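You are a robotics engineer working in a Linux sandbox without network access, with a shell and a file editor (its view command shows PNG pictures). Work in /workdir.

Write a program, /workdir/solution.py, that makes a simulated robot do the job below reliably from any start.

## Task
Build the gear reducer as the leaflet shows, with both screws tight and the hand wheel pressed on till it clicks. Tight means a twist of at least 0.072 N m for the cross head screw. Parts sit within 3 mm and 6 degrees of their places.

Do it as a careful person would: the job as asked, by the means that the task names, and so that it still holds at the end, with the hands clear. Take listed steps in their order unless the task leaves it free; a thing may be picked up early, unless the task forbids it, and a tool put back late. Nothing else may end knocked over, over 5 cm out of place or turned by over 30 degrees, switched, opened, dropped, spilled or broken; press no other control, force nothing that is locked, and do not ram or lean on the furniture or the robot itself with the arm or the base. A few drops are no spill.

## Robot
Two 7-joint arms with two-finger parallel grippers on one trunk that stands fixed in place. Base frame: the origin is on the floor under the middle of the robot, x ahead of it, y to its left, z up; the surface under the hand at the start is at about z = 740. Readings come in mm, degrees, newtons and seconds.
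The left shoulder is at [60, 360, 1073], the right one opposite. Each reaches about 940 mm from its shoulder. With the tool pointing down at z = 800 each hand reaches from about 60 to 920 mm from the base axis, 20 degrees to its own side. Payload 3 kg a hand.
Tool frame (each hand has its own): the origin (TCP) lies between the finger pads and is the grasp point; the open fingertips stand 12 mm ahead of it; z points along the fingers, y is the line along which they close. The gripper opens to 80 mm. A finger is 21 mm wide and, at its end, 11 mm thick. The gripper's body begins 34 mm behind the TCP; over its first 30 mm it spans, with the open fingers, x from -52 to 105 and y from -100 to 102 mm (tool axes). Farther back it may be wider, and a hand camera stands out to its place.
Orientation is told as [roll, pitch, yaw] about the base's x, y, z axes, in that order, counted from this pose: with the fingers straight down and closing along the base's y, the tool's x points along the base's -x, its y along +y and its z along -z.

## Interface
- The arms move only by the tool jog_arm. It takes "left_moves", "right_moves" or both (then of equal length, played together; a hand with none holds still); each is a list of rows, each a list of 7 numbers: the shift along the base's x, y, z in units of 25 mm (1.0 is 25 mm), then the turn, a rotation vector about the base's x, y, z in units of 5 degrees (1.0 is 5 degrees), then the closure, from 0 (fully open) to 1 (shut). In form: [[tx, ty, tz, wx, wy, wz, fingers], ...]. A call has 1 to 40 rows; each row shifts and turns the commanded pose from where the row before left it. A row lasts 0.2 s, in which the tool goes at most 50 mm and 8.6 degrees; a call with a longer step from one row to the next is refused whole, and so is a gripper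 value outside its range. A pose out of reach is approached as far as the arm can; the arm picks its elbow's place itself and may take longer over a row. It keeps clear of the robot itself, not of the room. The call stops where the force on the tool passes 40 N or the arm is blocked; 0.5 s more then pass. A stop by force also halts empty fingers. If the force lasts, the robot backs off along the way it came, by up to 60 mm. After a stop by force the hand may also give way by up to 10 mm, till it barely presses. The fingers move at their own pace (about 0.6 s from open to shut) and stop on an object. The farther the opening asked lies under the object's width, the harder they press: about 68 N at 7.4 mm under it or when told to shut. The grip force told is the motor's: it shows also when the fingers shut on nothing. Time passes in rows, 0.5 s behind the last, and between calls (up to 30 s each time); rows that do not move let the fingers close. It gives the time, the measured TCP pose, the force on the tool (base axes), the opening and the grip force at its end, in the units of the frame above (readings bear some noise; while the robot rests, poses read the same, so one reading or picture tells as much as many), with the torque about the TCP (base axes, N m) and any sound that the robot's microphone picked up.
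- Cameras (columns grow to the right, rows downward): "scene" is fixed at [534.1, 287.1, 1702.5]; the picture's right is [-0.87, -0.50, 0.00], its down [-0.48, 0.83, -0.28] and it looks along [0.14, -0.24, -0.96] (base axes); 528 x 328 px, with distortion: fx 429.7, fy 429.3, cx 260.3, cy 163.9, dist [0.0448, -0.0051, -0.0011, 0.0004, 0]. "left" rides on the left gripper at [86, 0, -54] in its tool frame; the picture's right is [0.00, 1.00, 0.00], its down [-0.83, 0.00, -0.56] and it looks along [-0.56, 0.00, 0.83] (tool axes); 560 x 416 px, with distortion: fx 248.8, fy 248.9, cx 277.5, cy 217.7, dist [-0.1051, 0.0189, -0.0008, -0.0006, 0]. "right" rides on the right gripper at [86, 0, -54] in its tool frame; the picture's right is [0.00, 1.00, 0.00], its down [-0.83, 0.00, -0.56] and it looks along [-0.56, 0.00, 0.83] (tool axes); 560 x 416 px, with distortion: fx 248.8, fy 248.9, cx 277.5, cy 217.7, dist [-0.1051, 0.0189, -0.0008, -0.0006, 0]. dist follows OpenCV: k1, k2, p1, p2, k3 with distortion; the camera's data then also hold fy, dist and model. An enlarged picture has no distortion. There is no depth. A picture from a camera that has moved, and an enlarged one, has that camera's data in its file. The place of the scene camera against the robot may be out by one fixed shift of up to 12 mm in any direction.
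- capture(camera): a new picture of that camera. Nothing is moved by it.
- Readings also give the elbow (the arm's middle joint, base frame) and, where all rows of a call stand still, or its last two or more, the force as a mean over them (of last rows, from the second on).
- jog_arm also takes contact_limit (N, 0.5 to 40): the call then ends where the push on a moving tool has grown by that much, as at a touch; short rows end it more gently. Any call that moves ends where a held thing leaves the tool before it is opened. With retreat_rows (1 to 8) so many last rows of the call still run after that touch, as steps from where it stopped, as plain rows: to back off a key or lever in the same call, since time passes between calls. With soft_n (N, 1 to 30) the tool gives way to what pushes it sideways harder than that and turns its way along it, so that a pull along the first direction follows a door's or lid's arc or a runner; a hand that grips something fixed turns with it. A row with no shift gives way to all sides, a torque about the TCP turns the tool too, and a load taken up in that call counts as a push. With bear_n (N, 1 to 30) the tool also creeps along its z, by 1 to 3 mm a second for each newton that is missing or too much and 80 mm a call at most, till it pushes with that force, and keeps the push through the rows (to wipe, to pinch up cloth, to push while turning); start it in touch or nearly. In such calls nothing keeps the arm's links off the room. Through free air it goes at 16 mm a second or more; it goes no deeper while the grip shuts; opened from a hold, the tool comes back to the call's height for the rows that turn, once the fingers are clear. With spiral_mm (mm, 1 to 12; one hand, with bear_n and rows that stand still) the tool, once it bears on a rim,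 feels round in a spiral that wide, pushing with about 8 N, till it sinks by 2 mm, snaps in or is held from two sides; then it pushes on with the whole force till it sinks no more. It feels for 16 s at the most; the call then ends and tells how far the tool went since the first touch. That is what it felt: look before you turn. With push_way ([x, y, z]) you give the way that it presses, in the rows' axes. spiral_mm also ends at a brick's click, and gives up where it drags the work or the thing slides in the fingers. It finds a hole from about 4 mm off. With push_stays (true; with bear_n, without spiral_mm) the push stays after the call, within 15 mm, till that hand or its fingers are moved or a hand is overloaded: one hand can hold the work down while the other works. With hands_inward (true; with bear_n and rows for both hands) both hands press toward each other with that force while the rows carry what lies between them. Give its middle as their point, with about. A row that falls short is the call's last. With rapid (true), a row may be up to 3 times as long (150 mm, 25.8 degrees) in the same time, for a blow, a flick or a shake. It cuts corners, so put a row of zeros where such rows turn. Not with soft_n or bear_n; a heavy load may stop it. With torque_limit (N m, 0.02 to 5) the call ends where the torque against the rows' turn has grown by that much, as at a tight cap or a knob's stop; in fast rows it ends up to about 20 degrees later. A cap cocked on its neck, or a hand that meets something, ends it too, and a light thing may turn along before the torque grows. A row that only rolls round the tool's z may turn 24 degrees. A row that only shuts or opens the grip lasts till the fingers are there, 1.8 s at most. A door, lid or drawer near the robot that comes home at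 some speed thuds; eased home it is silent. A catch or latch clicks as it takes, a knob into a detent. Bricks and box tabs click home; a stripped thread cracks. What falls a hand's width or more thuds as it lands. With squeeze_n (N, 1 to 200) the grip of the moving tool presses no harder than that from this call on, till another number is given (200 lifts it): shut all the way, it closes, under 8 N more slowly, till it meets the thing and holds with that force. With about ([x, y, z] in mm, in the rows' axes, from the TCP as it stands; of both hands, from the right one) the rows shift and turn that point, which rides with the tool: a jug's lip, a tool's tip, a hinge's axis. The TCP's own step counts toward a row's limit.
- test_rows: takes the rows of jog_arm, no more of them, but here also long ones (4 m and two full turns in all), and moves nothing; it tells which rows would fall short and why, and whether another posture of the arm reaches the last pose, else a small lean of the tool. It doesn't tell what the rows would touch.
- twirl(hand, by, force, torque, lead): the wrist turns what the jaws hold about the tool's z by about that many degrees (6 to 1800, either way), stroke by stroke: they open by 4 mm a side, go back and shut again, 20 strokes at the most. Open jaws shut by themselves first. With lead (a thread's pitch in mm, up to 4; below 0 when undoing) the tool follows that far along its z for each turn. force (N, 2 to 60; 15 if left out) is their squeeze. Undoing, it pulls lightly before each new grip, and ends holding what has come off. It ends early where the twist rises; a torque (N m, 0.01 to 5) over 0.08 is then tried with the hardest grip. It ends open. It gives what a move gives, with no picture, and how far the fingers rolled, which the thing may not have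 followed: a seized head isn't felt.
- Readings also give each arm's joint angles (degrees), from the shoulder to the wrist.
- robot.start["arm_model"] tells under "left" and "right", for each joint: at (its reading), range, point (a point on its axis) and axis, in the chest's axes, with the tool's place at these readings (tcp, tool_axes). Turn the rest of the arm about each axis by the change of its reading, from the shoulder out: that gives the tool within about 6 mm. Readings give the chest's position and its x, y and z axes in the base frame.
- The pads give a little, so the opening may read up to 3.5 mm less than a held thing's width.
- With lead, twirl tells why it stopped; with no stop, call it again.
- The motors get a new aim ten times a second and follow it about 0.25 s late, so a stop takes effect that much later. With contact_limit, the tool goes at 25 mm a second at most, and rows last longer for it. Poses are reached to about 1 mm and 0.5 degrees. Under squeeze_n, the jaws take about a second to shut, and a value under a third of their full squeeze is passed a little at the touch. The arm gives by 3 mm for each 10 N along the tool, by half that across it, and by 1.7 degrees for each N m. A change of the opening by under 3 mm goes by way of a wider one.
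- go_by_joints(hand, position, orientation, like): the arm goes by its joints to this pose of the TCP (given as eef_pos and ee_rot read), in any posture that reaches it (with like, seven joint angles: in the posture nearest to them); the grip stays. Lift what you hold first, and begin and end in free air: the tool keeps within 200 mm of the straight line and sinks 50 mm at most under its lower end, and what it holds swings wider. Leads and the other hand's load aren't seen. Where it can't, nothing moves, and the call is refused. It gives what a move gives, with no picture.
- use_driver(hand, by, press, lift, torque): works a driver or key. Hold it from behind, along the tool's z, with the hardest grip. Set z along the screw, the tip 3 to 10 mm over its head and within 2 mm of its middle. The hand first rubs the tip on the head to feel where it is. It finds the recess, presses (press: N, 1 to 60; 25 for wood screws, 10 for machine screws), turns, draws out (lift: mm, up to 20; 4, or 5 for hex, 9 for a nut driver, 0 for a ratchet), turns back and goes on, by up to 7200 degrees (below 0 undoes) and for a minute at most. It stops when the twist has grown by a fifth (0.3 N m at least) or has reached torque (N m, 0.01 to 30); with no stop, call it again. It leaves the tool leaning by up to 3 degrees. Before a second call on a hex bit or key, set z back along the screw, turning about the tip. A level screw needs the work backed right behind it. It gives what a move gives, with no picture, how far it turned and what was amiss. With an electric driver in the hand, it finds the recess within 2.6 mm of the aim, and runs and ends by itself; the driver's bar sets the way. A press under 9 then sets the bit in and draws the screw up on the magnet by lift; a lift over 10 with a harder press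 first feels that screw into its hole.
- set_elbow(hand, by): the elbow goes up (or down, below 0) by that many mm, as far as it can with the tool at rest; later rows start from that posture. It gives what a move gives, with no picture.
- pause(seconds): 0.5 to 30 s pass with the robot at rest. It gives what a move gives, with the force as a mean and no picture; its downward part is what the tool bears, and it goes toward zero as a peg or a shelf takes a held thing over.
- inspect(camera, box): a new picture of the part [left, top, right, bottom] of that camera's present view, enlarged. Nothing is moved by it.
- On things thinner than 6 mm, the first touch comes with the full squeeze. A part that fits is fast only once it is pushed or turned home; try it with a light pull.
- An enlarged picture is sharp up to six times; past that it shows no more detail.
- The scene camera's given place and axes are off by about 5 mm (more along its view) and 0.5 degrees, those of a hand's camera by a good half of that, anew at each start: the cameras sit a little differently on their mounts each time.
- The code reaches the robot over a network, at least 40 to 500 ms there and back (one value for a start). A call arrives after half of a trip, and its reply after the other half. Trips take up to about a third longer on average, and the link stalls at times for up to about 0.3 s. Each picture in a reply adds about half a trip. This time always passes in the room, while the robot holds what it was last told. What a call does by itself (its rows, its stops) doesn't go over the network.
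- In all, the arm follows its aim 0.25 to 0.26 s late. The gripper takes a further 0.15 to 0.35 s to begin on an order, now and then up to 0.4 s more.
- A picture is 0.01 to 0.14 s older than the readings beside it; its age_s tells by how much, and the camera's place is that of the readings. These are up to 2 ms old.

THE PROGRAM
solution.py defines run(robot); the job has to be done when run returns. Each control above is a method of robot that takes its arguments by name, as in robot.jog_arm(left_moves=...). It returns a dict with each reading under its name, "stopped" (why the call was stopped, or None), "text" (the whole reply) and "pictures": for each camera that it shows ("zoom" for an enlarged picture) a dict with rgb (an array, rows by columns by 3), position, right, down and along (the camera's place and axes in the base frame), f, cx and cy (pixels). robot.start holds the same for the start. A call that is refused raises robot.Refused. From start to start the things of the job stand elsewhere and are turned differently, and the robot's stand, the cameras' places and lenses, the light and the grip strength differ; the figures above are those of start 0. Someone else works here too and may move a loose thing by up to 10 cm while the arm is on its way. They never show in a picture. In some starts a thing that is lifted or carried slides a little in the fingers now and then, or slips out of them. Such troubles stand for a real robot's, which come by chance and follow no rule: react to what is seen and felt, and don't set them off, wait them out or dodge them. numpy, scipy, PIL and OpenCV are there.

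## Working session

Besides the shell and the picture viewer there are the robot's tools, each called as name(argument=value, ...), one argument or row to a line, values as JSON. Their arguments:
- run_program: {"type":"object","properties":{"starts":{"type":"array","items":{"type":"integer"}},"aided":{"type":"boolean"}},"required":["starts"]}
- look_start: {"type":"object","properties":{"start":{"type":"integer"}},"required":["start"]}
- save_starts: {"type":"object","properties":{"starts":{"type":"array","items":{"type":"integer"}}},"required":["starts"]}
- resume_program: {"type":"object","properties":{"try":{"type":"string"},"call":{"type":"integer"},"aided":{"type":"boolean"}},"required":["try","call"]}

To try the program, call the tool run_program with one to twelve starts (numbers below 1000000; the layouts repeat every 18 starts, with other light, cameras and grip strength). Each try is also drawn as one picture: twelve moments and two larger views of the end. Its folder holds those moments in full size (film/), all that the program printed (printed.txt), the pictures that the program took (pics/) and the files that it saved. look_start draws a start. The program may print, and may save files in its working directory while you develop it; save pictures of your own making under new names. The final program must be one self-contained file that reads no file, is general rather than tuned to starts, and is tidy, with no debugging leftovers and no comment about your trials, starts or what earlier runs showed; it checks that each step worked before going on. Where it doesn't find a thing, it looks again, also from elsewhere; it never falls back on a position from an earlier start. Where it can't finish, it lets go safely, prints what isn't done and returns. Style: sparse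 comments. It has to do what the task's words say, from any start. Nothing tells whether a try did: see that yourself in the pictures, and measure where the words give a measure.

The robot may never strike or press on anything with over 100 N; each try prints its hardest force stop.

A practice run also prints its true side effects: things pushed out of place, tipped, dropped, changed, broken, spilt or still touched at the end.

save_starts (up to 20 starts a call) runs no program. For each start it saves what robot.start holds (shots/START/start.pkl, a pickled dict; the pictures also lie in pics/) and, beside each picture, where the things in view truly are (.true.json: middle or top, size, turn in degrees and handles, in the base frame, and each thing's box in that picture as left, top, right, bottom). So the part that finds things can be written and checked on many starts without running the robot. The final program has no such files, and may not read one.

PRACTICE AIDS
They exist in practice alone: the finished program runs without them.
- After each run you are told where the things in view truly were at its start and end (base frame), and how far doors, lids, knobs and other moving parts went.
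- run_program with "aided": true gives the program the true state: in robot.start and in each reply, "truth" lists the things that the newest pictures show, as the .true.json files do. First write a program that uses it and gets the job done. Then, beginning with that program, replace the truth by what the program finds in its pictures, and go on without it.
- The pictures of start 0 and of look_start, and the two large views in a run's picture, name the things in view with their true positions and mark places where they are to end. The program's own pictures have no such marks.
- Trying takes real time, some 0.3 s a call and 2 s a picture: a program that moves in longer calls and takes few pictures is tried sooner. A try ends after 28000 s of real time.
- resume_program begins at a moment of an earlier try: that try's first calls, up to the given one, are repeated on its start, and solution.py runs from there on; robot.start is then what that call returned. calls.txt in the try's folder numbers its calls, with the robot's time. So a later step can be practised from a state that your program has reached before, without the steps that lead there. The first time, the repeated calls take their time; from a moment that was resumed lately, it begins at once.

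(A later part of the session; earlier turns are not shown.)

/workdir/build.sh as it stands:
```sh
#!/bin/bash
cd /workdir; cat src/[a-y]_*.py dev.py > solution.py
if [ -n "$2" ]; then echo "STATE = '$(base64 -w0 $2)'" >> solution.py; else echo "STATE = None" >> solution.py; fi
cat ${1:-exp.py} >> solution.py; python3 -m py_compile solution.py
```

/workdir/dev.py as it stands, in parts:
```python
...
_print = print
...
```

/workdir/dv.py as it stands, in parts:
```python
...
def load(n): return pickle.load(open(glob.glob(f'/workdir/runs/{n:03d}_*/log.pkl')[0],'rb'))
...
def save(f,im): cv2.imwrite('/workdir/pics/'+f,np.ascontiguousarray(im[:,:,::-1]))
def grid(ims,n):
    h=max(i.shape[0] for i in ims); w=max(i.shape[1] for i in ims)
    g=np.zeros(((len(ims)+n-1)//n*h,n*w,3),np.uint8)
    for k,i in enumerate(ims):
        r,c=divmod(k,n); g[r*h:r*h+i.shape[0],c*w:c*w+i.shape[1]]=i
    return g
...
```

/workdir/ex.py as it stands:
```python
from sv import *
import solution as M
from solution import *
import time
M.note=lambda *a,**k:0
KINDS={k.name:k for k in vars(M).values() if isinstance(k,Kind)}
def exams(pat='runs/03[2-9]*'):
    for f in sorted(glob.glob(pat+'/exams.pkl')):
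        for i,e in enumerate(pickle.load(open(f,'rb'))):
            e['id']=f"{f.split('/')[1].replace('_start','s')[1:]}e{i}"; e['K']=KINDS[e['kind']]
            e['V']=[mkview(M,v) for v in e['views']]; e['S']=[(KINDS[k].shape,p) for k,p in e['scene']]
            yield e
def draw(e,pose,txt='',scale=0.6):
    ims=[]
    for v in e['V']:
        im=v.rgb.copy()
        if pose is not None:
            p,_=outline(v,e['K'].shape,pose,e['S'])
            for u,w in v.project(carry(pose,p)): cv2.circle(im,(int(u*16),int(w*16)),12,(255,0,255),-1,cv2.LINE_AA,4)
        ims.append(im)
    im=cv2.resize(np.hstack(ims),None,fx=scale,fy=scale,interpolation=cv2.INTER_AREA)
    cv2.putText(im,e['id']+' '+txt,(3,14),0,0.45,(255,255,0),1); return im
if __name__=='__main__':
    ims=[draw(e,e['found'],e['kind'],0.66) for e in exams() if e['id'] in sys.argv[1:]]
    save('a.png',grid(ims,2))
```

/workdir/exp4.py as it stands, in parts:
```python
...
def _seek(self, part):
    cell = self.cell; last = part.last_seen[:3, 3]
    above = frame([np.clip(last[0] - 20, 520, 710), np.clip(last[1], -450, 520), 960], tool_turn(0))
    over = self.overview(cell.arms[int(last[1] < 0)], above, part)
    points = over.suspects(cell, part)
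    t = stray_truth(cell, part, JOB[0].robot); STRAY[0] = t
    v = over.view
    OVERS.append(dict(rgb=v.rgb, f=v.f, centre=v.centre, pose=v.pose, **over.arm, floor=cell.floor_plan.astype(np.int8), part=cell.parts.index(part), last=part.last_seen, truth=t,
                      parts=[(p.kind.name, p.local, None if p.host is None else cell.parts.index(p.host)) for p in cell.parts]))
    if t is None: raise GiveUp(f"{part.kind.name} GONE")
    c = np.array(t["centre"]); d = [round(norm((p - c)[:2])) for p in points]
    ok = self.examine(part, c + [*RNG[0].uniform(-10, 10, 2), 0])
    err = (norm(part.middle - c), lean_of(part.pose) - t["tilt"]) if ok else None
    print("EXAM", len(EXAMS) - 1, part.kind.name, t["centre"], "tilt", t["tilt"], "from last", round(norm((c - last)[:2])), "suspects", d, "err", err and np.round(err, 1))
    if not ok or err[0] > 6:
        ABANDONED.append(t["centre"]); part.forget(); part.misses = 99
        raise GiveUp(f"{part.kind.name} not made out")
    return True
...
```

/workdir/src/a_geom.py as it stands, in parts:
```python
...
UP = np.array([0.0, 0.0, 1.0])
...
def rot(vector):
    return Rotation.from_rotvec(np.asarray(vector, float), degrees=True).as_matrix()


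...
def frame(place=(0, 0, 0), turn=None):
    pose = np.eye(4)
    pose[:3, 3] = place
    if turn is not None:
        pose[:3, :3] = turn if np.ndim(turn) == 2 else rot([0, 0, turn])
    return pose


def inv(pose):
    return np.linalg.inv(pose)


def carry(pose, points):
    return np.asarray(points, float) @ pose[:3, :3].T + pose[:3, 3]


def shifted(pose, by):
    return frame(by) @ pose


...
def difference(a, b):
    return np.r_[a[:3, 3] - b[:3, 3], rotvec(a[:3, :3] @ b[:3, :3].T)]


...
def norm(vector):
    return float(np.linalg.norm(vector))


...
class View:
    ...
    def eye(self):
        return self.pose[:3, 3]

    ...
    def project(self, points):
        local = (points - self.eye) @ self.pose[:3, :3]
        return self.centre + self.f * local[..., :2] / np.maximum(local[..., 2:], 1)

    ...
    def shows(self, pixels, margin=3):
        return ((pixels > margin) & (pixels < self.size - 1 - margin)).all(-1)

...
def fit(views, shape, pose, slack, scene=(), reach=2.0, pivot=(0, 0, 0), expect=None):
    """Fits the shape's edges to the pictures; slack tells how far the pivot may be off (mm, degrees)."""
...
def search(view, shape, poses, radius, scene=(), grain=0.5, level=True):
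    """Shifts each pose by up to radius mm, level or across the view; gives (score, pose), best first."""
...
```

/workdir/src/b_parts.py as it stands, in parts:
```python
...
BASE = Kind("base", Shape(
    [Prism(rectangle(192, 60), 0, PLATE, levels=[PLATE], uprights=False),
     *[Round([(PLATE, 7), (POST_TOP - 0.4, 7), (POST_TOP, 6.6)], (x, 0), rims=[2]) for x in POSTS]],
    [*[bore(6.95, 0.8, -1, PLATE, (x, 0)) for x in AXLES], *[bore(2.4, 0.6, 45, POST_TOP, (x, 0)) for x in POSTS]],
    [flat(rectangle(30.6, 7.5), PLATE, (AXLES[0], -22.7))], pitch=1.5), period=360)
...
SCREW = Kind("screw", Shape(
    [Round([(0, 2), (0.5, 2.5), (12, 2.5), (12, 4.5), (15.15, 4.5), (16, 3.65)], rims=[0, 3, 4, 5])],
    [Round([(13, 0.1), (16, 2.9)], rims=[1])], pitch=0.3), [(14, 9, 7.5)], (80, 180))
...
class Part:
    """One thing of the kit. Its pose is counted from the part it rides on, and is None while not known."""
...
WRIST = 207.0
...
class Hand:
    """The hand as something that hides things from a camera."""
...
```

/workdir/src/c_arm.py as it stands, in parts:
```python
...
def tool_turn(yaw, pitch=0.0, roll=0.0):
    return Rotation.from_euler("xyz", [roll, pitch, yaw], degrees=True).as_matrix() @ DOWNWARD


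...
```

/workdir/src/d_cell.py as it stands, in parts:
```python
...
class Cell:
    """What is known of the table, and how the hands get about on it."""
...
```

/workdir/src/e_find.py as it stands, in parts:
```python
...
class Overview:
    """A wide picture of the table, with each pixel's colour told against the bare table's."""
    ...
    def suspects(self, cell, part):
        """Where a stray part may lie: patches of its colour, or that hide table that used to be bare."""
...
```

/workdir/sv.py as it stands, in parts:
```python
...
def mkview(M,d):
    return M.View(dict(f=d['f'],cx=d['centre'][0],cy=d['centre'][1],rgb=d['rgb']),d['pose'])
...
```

View /workdir/pics/a.png

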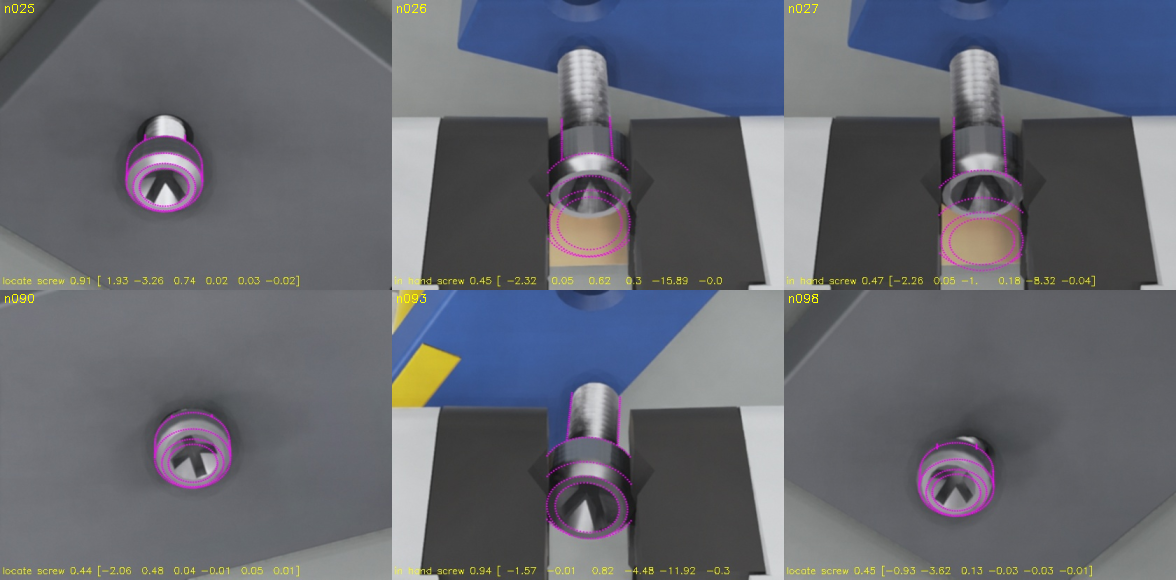

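```bash
cd /workdir && for d in runs/02[0-9]* runs/030* runs/033*; do n=$(grep -c "landed" $d/log.txt 2>/dev/null); [ "${n:-0}" -ge 1 ] && { echo -n "$(basename $d):$n"; grep -B8 "left the tool" $d/log.txt | grep -v injected | awk '/ pick /{p=$4" "$5} /=====/{p=$5" "$6" "$7} /left the tool/{printf " [SLIP %s]", p}'; echo -n "; "; }; done; echo
```

```text
030_start0:15; 030_start1:14; 030_start7:14; 030_start9:15; 033_start200:14; 033_start201:14; 033_start202:11; 033_start203:14; 033_start204:6; 033_start205:14; 033_start206:14 [SLIP ]; 033_start207:14; 033_start208:14; 033_start209:15; 033_start210:14; 033_start211:14; 
```

```bash
cd /workdir && for d in runs/02[3-9]*; do f=$d/log.txt; [ -f $f ] || f=$d/printed.txt; echo -n "$(basename $d):$(grep -c 'gripped' $f)/$(grep -c 'left the tool' $f) "; done; echo; grep -H -A1 "left the tool" runs/02[3-9]*/log.txt | grep " at " | sed 's/log.txt//; s/  */ /g' | cut -c1-130; grep -H "in hand" runs/030*/log.txt runs/033*/log.txt | sed 's/[][]/ /g; s/  */ /g' | awk '{n=NF; x=$(n-5); z=$(n-3); r=$(n-1); if (x*x+z*z>14 || r*r>25 || $(n-6)<0.6) print}' | sed 's/log.txt://' | cut -c1-120
```

```text
023_start100:0/0 023_start101:0/0 023_start102:0/0 023_start103:0/0 023_start104:0/0 023_start105:0/0 023_start106:0/0 023_start107:0/0 023_start108:0/0 024_start110:0/0 024_start111:0/0 024_start112:0/0 024_start113:0/0 024_start114:0/0 024_start115:0/0 024_start116:0/0 024_start117:0/0 024_start118:0/0 024_start120:0/0 024_start122:0/0 024_start124:0/0 025_start14:11/0 025_start16:1/0 025_start7:1/0 025_start9:11/1 026_start0:14/0 026_start1:10/0 026_start14:1/1 026_start16:16/0 026_start2:14/1 026_start3:1/1 026_start4:4/1 026_start5:14/0 026_start6:14/0 026_start7:10/0 026_start8:11/1 026_start9:14/0 027_start0:17/0 027_start14:16/1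 027_start2:14/1 027_start3:16/1 027_start4:16/0 027_start5:18/0 027_start8:15/1 027_start9:17/1 028_start0:4/0 028_start5:5/0 028_start6:6/0 029_start1:1/0 029_start11:14/0 029_start13:14/0 029_start14:22/0 029_start15:16/1 029_start17:8/1 029_start2:15/0 029_start3:14/0 029_start4:16/1 029_start7:1/0 029_start8:14/0 029_start9:14/0 
runs/026_start14/- at [664.2, 102.3, 785.5] [0.0, 7.9, 2.9] F [-0.3, 0.2, -1.4] T [0.0, 0.02, 0.0] 0.6
runs/026_start2/- at [699.1, -261.8, 810.6] [-2.8, 1.0, 106.8] F [0.3, -1.3, 0.9] T [0.16, 0.02, 0.01] 0.0
runs/026_start3/- at [695.5, 108.4, 784.9] [-0.3, 7.9, -27.8] F [-0.3, 0.4, -0.2] T [0.0, 0.01, -0.02] 0.1
runs/026_start4/- at [720.2, 176.6, 847.3] [0.1, -7.6, -22.3] F [-0.5, -2.1, 0.5] T [0.21, -0.02, 0.02] 0.1
runs/026_start8/- at [691.5, 53.7, 845.9] [-0.3, 0.0, 89.9] F [0.4, 0.0, 0.2] T [0.0, 0.04, -0.03] 0.0
runs/027_start14/- at [620.9, 410.3, 868.1] [-0.1, 0.2, -73.1] F [0.7, -0.7, 0.6] T [-0.02, -0.02, 0.03] 0.1
runs/027_start2/- at [662.7, 240.7, 814.3] [0.5, 0.3, -124.5] F [1.2, 0.1, -0.4] T [-0.01, 0.04, -0.01] 0.0
runs/027_start3/: <jog_arm #163> stops so far: 1, the hardest at 40 N | stopped in row 10 (left hand): the held thing left the too
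runs/027_start3/- at [822.7, 350.3, 815.1] [-0.3, 8.2, -64.2] F [0.1, -0.5, 1.9] T [-0.01, -0.02, -0.01] 0.0
runs/027_start8/- at [782.5, -26.7, 787.8] [0.3, -0.2, 110.8] F [0.6, 0.5, -0.1] T [-0.04, 0.02, -0.05] 0.1
runs/027_start9/- at [685.9, -145.5, 804.9] [-0.3, -0.3, 29.7] F [0.4, 0.3, -0.5] T [0.0, 0.03, 0.01] 0.0
runs/029_start15/- at [729.0, 168.2, 843.8] [0.1, 8.6, -157.8] F [-0.3, -0.7, -0.6] T [0.05, -0.06, -0.01] 0.0
runs/029_start17/- at [718.8, 35.6, 850.3] [0.2, 0.2, 65.9] F [0.4, 0.4, 0.4] T [0.01, 0.02, 0.02] 0.1
runs/029_start4/- at [692.5, -19.2, 855.7] [-0.1, -0.1, -57.6] F [0.2, 1.1, -0.8] T [-0.13, 0.04, 0.01] 0.1
runs/030_start9/ 414s #174 n064 in hand double gear 0.13 0.48 -2.15 -0.45 0.82 -0.33 -0.18 -3.21 
runs/030_start9/ 414s #175 n065 in hand double gear 0.14 0.43 -2.8 -0.49 1.22 0.27 -0.72 -1.96 
runs/030_start9/ 596s #226 n080 in hand output gear 0.22 0.51 -0.68 -0.71 4.59 -0.92 39.56 -3.26 
runs/030_start9/ 648s #240 n083 in hand output gear 0.24 0.73 0.58 0.68 -4.96 -1.79 -40.51 -3.22 
runs/033_start202/ 594s #249 n086 in hand screw 0.58 -0.24 -0.47 2.43 7.28 1.55 -0.08 
runs/033_start203/ 260s #128 n049 in hand short shaft 0.58 1.01 0.06 -1.24 0.21 -1.14 -1.02 
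runs/033_start206/ 249s #131 n045 in hand short shaft 0.63 -3.04 0.05 -2.63 0.41 0.35 0.57 
runs/033_start206/ 1188s #278 n093 in hand screw 0.94 -1.57 -0.01 0.82 -4.48 -11.92 -0.35 
runs/033_start206/ 1425s #316 n106 in hand screw 0.97 1.34 -0.02 -3.9 -5.33 0.42 -0.73 
runs/033_start209/ 1221s #276 n093 in hand screw 0.73 0.53 -0.16 -0.82 -2.14 -5.51 0.23 
```

```bash
cd /workdir && ./build.sh exp0.py && cat sv.py | head -30 && cat > t33.py <<'EOF'
from ex import *
N=pickle.load(open('runs/034_start206/notes.pkl','rb'))
n=N[26]; v=mkview(M,n); K=SCREW; pivot=K.grips[0].point
hold=frame(pivot-tool_turn(0)@[0,0,7.5],tool_turn(0)); pose=inv(hold)
got=n['poses'][0]; M._print(n['txt'], carry(got,pivot), got[:3,:3].round(2))
pose=frame(carry(got,pivot)-np.array([-2.32,0.05,0.62]),rot([-0.3,15.89,0])@got[:3,:3])@frame(-pivot)
M._print(carry(pose,pivot))
scene=[(Hand(7.5),np.eye(4))]
for r in (6,10):
    sc,g=search(v,K.shape,[pose],r,scene,level=False)[0]; f=fit([v],K.shape,g,[1.5,.5,1.5,3,4,3],scene,1.5,pivot,pose)
    M._print(r,sc,difference(g,pose),f.support,difference(f.pose@frame(pivot),pose@frame(pivot)))
res=[]
for dx in range(-8,9,2):
  for dz in range(-4,7,2):
    p=shifted(pose,[dx,0,dz]); f=fit([v],K.shape,p,[1.5,.5,1.5,3,4,3],scene,1.5,pivot,p); res.append((round(f.support,2),f.count,difference(f.pose@frame(pivot),pose@frame(pivot)).round(1).tolist()))
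for r in sorted(res)[::-1][:6]: M._print(r)
EOF
OMP_NUM_THREADS=1 python3 t33.py
```

```text
import pickle,glob,numpy as np,cv2,sys
sys.path.insert(0,'/workdir')
np.set_printoptions(precision=2,suppress=True,linewidth=180)
def mkview(M,d):
    return M.View(dict(f=d['f'],cx=d['centre'][0],cy=d['centre'][1],rgb=d['rgb']),d['pose'])
def surveys():
    for f in sorted(glob.glob('/workdir/runs/024_*/survey.pkl')):
        d=pickle.load(open(f,'rb')); t={}
        for x in d['truth']: t[(x['name'],round(x['centre'][0]),round(x['centre'][1]))]=x
        d['truth']=list(t.values()); yield int(f.split('start')[1].split('/')[0]),d
def grid(ims,n):
    h=max(i.shape[0] for i in ims); w=max(i.shape[1] for i in ims)
    g=np.zeros(((len(ims)+n-1)//n*h,n*w,3),np.uint8)
    for k,i in enumerate(ims):
        r,c=divmod(k,n); g[r*h:r*h+i.shape[0],c*w:c*w+i.shape[1]]=i
    return g
def save(f,im): cv2.imwrite('/workdir/pics/'+f,np.ascontiguousarray(im[:,:,::-1]))
import json,os
def more_surveys(M):
    for s,run in ((0,'028_start0'),(1,'029_start1'),(11,'029_start11'),(13,'029_start13'),(15,'029_start15'),(17,'029_start17')):
        views=[]
        for f in sorted(glob.glob(f'/workdir/runs/{run}/pics/*t.json'))[2:5]:
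            j=json.load(open(f)); j=j.get('camera',j); j['rgb']=cv2.imread(f[:-4]+'png')[:,:,::-1]
            v=M.View(j); views.append(dict(rgb=v.rgb,f=v.f,centre=v.centre,pose=v.pose,tool=v.pose@np.linalg.inv(M.MOUNT),opening=80.))
        t={}
        for cam in ('scene','left','right'):
            d=json.load(open(f'/workdir/shots/{s}/pics/000_{cam}.true.json')); d=d.get('things',d)
            for x in d: t[(x['name'],round(x['centre'][0]),round(x['centre'][1]))]=x
        yield s,dict(views=views,truth=list(t.values()))
def all_surveys(M): return sorted([*surveys(),*more_surveys(M)],key=lambda e:e[0]%18)
in hand screw 0.45 [ -2.32   0.05   0.62   0.3  -15.89  -0.01] [-2.32  0.05  8.12] [[ 0.62 -0.74  0.27]
 [-0.77 -0.64  0.01]
 [ 0.17 -0.21 -0.96]]
[-0.  -0.   7.5]
6 0.2943203020364543 [-2.17 -0.01 -1.48  0.    0.    0.  ] 0.41603053435114506 [-2.89  0.01 -0.82 -0.03 -4.39 -0.05]
10 0.28848014945512374 [-2.23 -0.01 -1.51  0.    0.    0.  ] 0.421455938697318 [-2.88  0.01 -0.82  0.   -4.44 -0.05]
(np.float64(0.88), 263, [-1.2, 0.1, 3.3, 2.0, -1.0, 0.0])
(np.float64(0.88), 263, [-1.6, 0.1, 3.6, 1.9, -1.2, 0.0])
(np.float64(0.87), 269, [-1.5, 0.1, 3.5, 2.0, -1.1, 0.1])
(np.float64(0.87), 266, [0.3, 0.1, 2.2, 2.2, 0.3, -0.1])
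(np.float64(0.87), 264, [-0.0, 0.1, 2.5, 2.2, -0.0, 0.0])
(np.float64(0.86), 266, [0.6, 0.1, 2.1, 2.2, 0.5, 0.0])
```

```bash
cd /workdir && cat > ov.py <<'EOF'
from ex import *
class FakeRobot: pass
def overs(pat='runs/03[2-9]*'):
    for f in sorted(glob.glob(pat+'/overs.pkl')):
        for i,o in enumerate(pickle.load(open(f,'rb'))):
            o['id']=f"{f.split('/')[1].replace('_start','s')[1:]}o{i}"
            if o['truth'] is None: continue
            yield o
def rebuild(o):
    class A: pass
    a=A(); v=mkview(M,o); a.look=lambda:v; a.pose=o['tool']; a.opening=o['opening']; a.loaded=False
    over=Overview(a)
    cell=Cell.__new__(Cell); cell.parts=[Part(KINDS[k],l) for k,l,h in o['parts']]
    for p,(k,l,h) in zip(cell.parts,o['parts']): p.host=None if h is None else cell.parts[h]
    cell.base=cell.parts[0]; cell.holder=cell.parts[1]; cell.floor_plan=o['floor'].astype(int); cell.clutter=np.zeros((0,3))
    part=cell.parts[o['part']]; part.last_seen=o['last']
    return over,cell,part
if __name__=='__main__':
    ims=[]
    for o in overs():
        over,cell,part=rebuild(o); c=np.array(o['truth']['centre']); pts=over.suspects(cell,part)
        d=[round(norm((p-c)[:2])) for p in pts]; px=over.view.project(c)
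        M._print(o['id'],part.kind.name,c,o['truth']['tilt'],'from last',round(norm((c-o['last'][:3,3])[:2])),'inview',over.view.shows(px) and over.valid[int(px[1]),int(px[0])],d)
        if o['id'] in sys.argv[1:]:
            im=over.view.rgb.copy(); cv2.circle(im,tuple(px.astype(int).tolist()),22,(255,0,255),1); cv2.putText(im,o['id'],(3,14),0,0.5,(255,255,0),1); ims.append(im)
    if ims: save('a.png',grid(ims,3))
EOF
OMP_NUM_THREADS=1 python3 ov.py
```

```text
32s3o0 bush [742. 161. 748.] 180 from last 45 inview True [1]
32s3o1 bush [764.  66. 748.] 180 from last 97 inview True [2, 175]
32s4o0 bush [776. 182. 748.] 0 from last 74 inview True [6]
32s4o1 bush [776. 182. 748.] 0 from last 3 inview True [6]
32s4o2 bush [761. 210. 748.] 180 from last 38 inview True [17]
32s4o3 input shaft [744. 296. 745.] 90 from last 24 inview True [1, 173, 106]
32s4o4 input shaft [705.  80. 783.] 0 from last 3 inview True [17, 37, 86]
32s4o5 short shaft [798. 341. 786.] 0 from last 2 inview True [251, 233]
32s4o6 short shaft [707.  -3. 774.] 0 from last 2 inview True [14, 114, 79]
32s4o7 spacer [707.  -4. 761.] 0 from last 2 inview True [3, 50]
32s4o8 double gear [708.  37. 779.] 0 from last 1 inview True [2, 168, 263]
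32s4o9 pinion [565. 115. 757.] 0 from last 2 inview True [2, 221, 129]
32s4o10 output gear [648. -77. 751.] 0 from last 2 inview True [22]
32s4o11 bridge [660. 338. 744.] 0 from last 80 inview True [2]
32s4o12 screw [774. 142. 748.] 180 from last 16 inview True [73, 214, 219]
32s4o13 screw [661. 258. 756.] 180 from last 2 inview True [164, 271, 159]
32s4o14 screw [661. 258. 756.] 180 from last 2 inview True [158, 159, 270]
32s4o15 screw [661. 258. 756.] 180 from last 1 inview True [275, 163, 150]
32s4o16 hand wheel [ 831. -104.  749.] 0 from last 2 inview True [1, 238, 151]
32s5o0 bush [635. 121. 754.] 0 from last 2 inview True [5]
32s5o1 bush [677.  73. 762.] 0 from last 2 inview True [8, 65]
32s5o2 input shaft [843. 404. 783.] 0 from last 0 inview True [65, 314]
32s5o3 short shaft [655.  86. 780.] 1 from last 1 inview True [16, 96, 67]
32s5o4 short shaft [671.  54. 792.] 0 from last 7 inview True [18, 27, 101]
32s5o5 spacer [673.  49. 772.] 31 from last 2 inview True []
32s5o6 spacer [674.  52. 771.] 33 from last 5 inview True [41]
32s5o7 spacer [674.  52. 771.] 35 from last 2 inview True [43, 21]
32s5o8 spacer [674.  51. 772.] 32 from last 0 inview True [53]
32s5o9 spacer [674.  51. 772.] 32 from last 1 inview True [21]
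32s5o10 double gear [769. 186. 758.] 125 from last 133 inview True [6, 183]
32s6o0 bush [647.  64. 758.] 14 from last 3 inview True [6, 66]
32s6o1 bush [639. -16. 758.] 16 from last 2 inview True [6, 60]
32s6o2 input shaft [724. 146. 745.] 90 from last 30 inview True [2, 200, 72]
32s6o3 short shaft [860. 303. 774.] 0 from last 1 inview True [288, 278]
32s6o4 short shaft [657. 475. 745.] 90 from last 30 inview True [3, 23]
32s6o5 spacer [632. -34. 764.] 29 from last 2 inview True [9, 224]
32s6o6 double gear [651. 314. 757.] 0 from last 2 inview True [3, 568]
32s6o7 pinion [649.  63. 780.] 0 from last 0 inview True [21, 63, 17]
32s6o8 output gear [639. -17. 786.] 0 from last 1 inview True [23, 253]
32s6o9 bridge [592.  22. 744.] 0 from last 1 inview True [5]
32s6o10 bridge [592.  22. 744.] 0 from last 1 inview True [5]
32s6o11 bridge [592.  22. 744.] 0 from last 1 inview True [6]
32s6o12 bridge [592.  22. 744.] 0 from last 1 inview True [6]
32s6o13 bridge [592.  22. 744.] 0 from last 1 inview True [7]
32s6o14 screw [653.  96. 806.] 0 from last 1 inview True [10, 33, 176]
32s6o15 screw [688. -38. 743.] 78 from last 33 inview True [144, 96, 149]
32s6o16 hand wheel [816. 172. 755.] 90 from last 204 inview True [9]
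32s6o17 hand wheel [661. 255. 749.] 0 from last 2 inview True [2]
```

```bash
cd /workdir && OMP_NUM_THREADS=1 python3 ov.py 32s4o12 32s4o13 32s6o15 32s6o14 32s4o5 32s6o4 > /dev/null
```

```text
(no output)
```

View /workdir/pics/a.png

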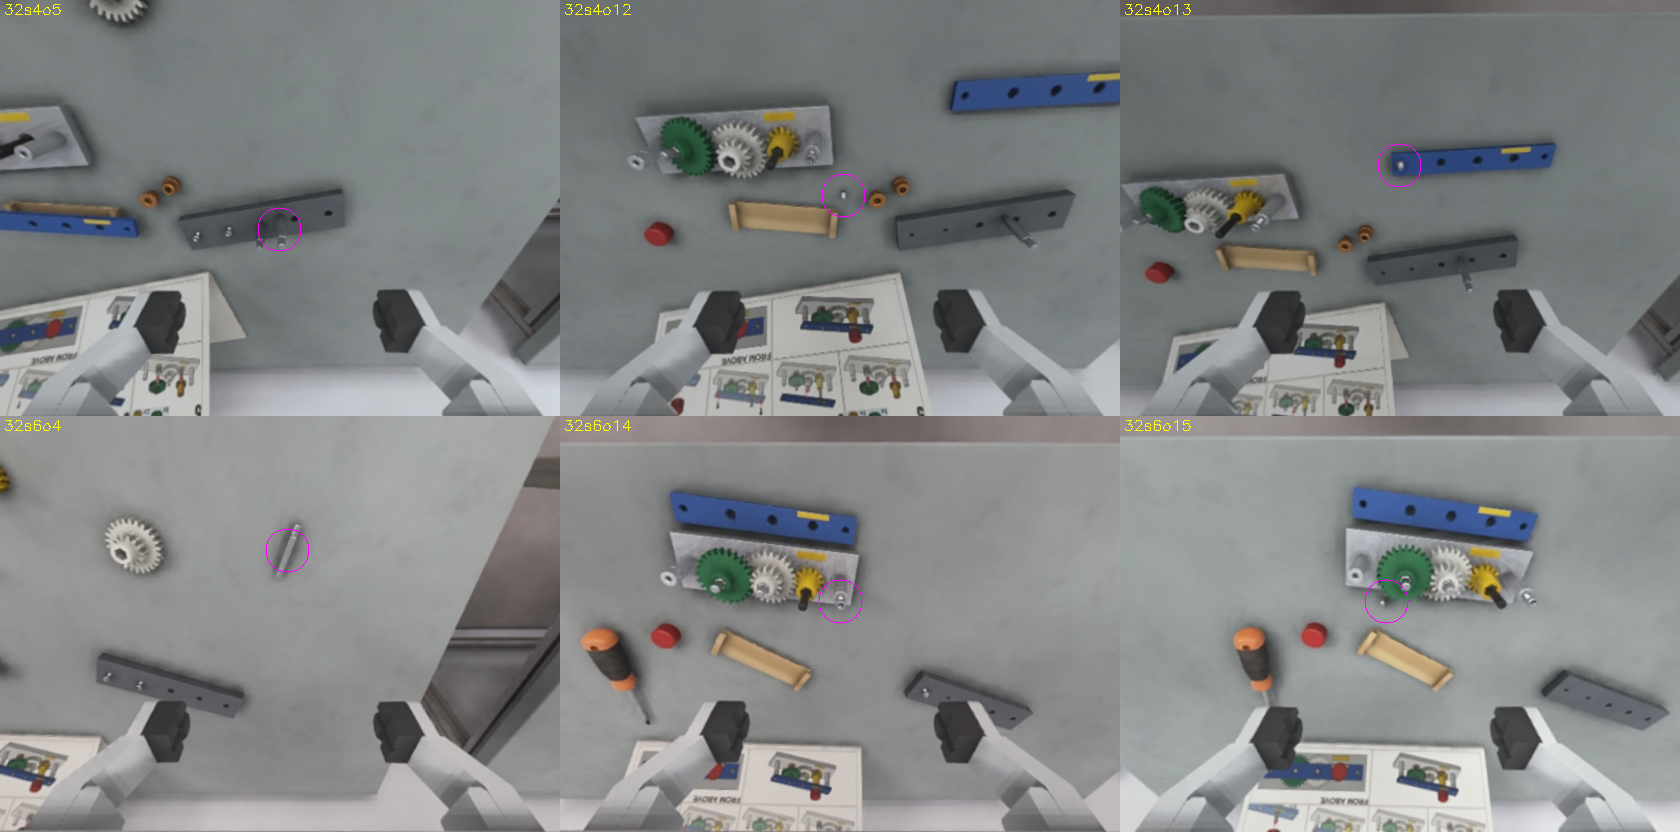

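```bash
cd /workdir && grep -A3 "jog_arm #39>\|jog_arm #40>" runs/033_start206/log.txt | cut -c1-250; cat > t34.py <<'EOF'
from ex import *
sh=np.array([60,360,1073.]); base=frame([645,55,740],-92); holder=frame([815,261,740],-96)
for h,lean in ((173.06,[-4.84,-39.71,0]),(153.07,[-18.11,-35.66,0])):
    R=rot(lean)@tool_turn(h); tcp=np.array([911,114,753])-9*R[:,2]; w=tcp-WRIST*R[:,2]
    d=sh-w; d-=R[:,2]*(d@R[:,2]); W=w+88*d/norm(d); f=(sh-W)/norm(sh-W)
    cl=carry(base,BASE.cloud); a=(cl-W)@f; dist=np.linalg.norm(cl-W-np.outer(a.clip(0,300),f),axis=1); i=dist.argmin()
    M._print(w,W,dist.min(),cl[i],a[i], (cl[i]-W)@np.cross(f,UP))
s=pickle.load(open('shots/0/start.pkl','rb'))
M._print(s['arm_model']['left'])
EOF
python3 t34.py
```

```text
   <jog_arm #39> the left forearm leant on something, up to 31 N
   <jog_arm #40> the left forearm leant on something, up to 32 N | hardest press of base, trunk or arm so far: 32 N
   <jog_arm #41> the left forearm leant on something, up to 34 N | hardest press of base, trunk or arm so far: 33 N
!!!!! Trying again: the hand met something on its way to the bush.
   <jog_arm #42> hardest press of base, trunk or arm so far: 33 N
[773.17 130.8  918.46] [712.25 164.03 864.34] 87.21021121627511 [652.75 139.31 799.  ] 28.545739448903383 -39.00630552868526
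[787.22 176.86 918.48] [717.16 179.   865.26] 95.92870956674703 [651.61 140.34 799.  ] 31.318989135914126 -52.307063042169425Traceback (most recent call last):
  File "/workdir/t34.py", line 9, in <module>
    M._print(s['arm_model']['left'])
             ~^^^^^^^^^^^^^
KeyError: 'arm_model'
```

```bash
cd /workdir && grep -h " pick " runs/02[5-9]*/log.txt runs/03*/log.txt | sed 's/[][]/ /g; s/  */ /g' | awk '{for(i=1;i<=NF;i++) if($i=="left"||$i=="right") k=i; o=(NF-k==11)?1:0; x=$(k+2+o); y=$(k+3+o); if (x*x+y*y>900) print $4,$5,$k,"head",$(k+1+o),"lean",x,y,"spare",$(k+5+o),"tilt",$NF}' | sort -k8 -n | head -40
```

```text
bush left left head 173.06 lean -4.84 -39.71 spare 6.62 tilt 0.00
bush left left head 153.07 lean -18.11 -35.66 spare 7.44 tilt 0.00
bridge left left head 20.46 lean -66.38 -14.47 spare 0. tilt 4.00
bridge left left head -65.02 lean -29.27 -13.65 spare 4.32 tilt 0.30
bridge right right head 78.66 lean 30.52 -10.27 spare 5.82 tilt 0.14
bridge left left head 18.72 lean -92.86 -8.18 spare 0. tilt 4.00
bridge left left head 15.26 lean -94.91 -8.04 spare 0. tilt 4.00
bridge left left head 18.57 lean -91.01 -7.82 spare 0. tilt 4.00
bridge left left head 11.71 lean -67.59 -7.54 spare 0. tilt 4.00
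bridge left left head 18.10 lean -85.26 -7.09 spare 0. tilt 4.00
input shaft left head -101.37 lean 34.99 -7.04 spare 101.79 tilt 91.69
bush left left head 11.48 lean -59.81 -6.6 spare 0. tilt 13.00
input shaft left head 7.17 lean -58.97 -6.47 spare 0. tilt 44.00
bridge left left head 29.96 lean -86.44 -6.12 spare 0. tilt 4.00
bridge left left head 30.11 lean -86.53 -5.86 spare 0. tilt 4.00
bridge left left head 30.62 lean -86.53 -5.85 spare 0. tilt 4.00
bridge left left head 30.68 lean -86.21 -5.6 spare 0. tilt 4.00
bridge left left head 39.23 lean -102.76 -5.41 spare 0. tilt 4.00
short shaft left head 5.80 lean -33.82 -4.65 spare 0. tilt 42.00
bush left left head 20.22 lean 169.89 -4.29 spare 0. tilt 13.00
bush left left head 5.55 lean -69.91 -0.49 spare 0. tilt 13.00
pinion right right head 7.77 lean 101.75 -0.43 spare 0. tilt 29.50
pinion right right head 7.72 lean 73.32 -0.37 spare 0. tilt 29.50
bridge right right head 11.36 lean 123.16 -0.33 spare 0. tilt 4.00
bridge left left head 5.46 lean -110.84 -0.29 spare 0. tilt 4.00
bush left left head 3.27 lean 39.89 -0.27 spare 0. tilt 13.00
output gear left head 5.34 lean -60.29 -0.27 spare 0. tilt 17.00
output gear right head 5.52 lean 59.34 -0.24 spare 0. tilt 17.00
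bridge right right head 11.30 lean 122.83 -0.18 spare 0. tilt 4.00
bridge right right head 11.29 lean 123.09 -0.17 spare 0. tilt 4.00
bridge right right head 11.35 lean 123.18 -0.17 spare 0. tilt 4.00
bridge right right head 9.08 lean 69.61 -0.17 spare 0. tilt 4.00
double gear left head 7.11 lean -52.69 -0.16 spare 0. tilt 30.50
spacer right right head 7.02 lean 39.53 -0.15 spare 0. tilt 9.00
bush left left head 3.20 lean 40.20 -0.13 spare 0. tilt 13.00
bridge right right head 11.27 lean 122.62 -0.12 spare 0. tilt 4.00
bridge right right head 11.36 lean 122.61 -0.11 spare 0. tilt 4.00
bridge right right head 11.33 lean 122.41 -0.1 spare 0. tilt 4.00
bridge right right head 11.33 lean 122.82 -0.1 spare 0. tilt 4.00
short shaft left head 6.55 lean -59.47 -0.1 spare 0. tilt 42.00
```

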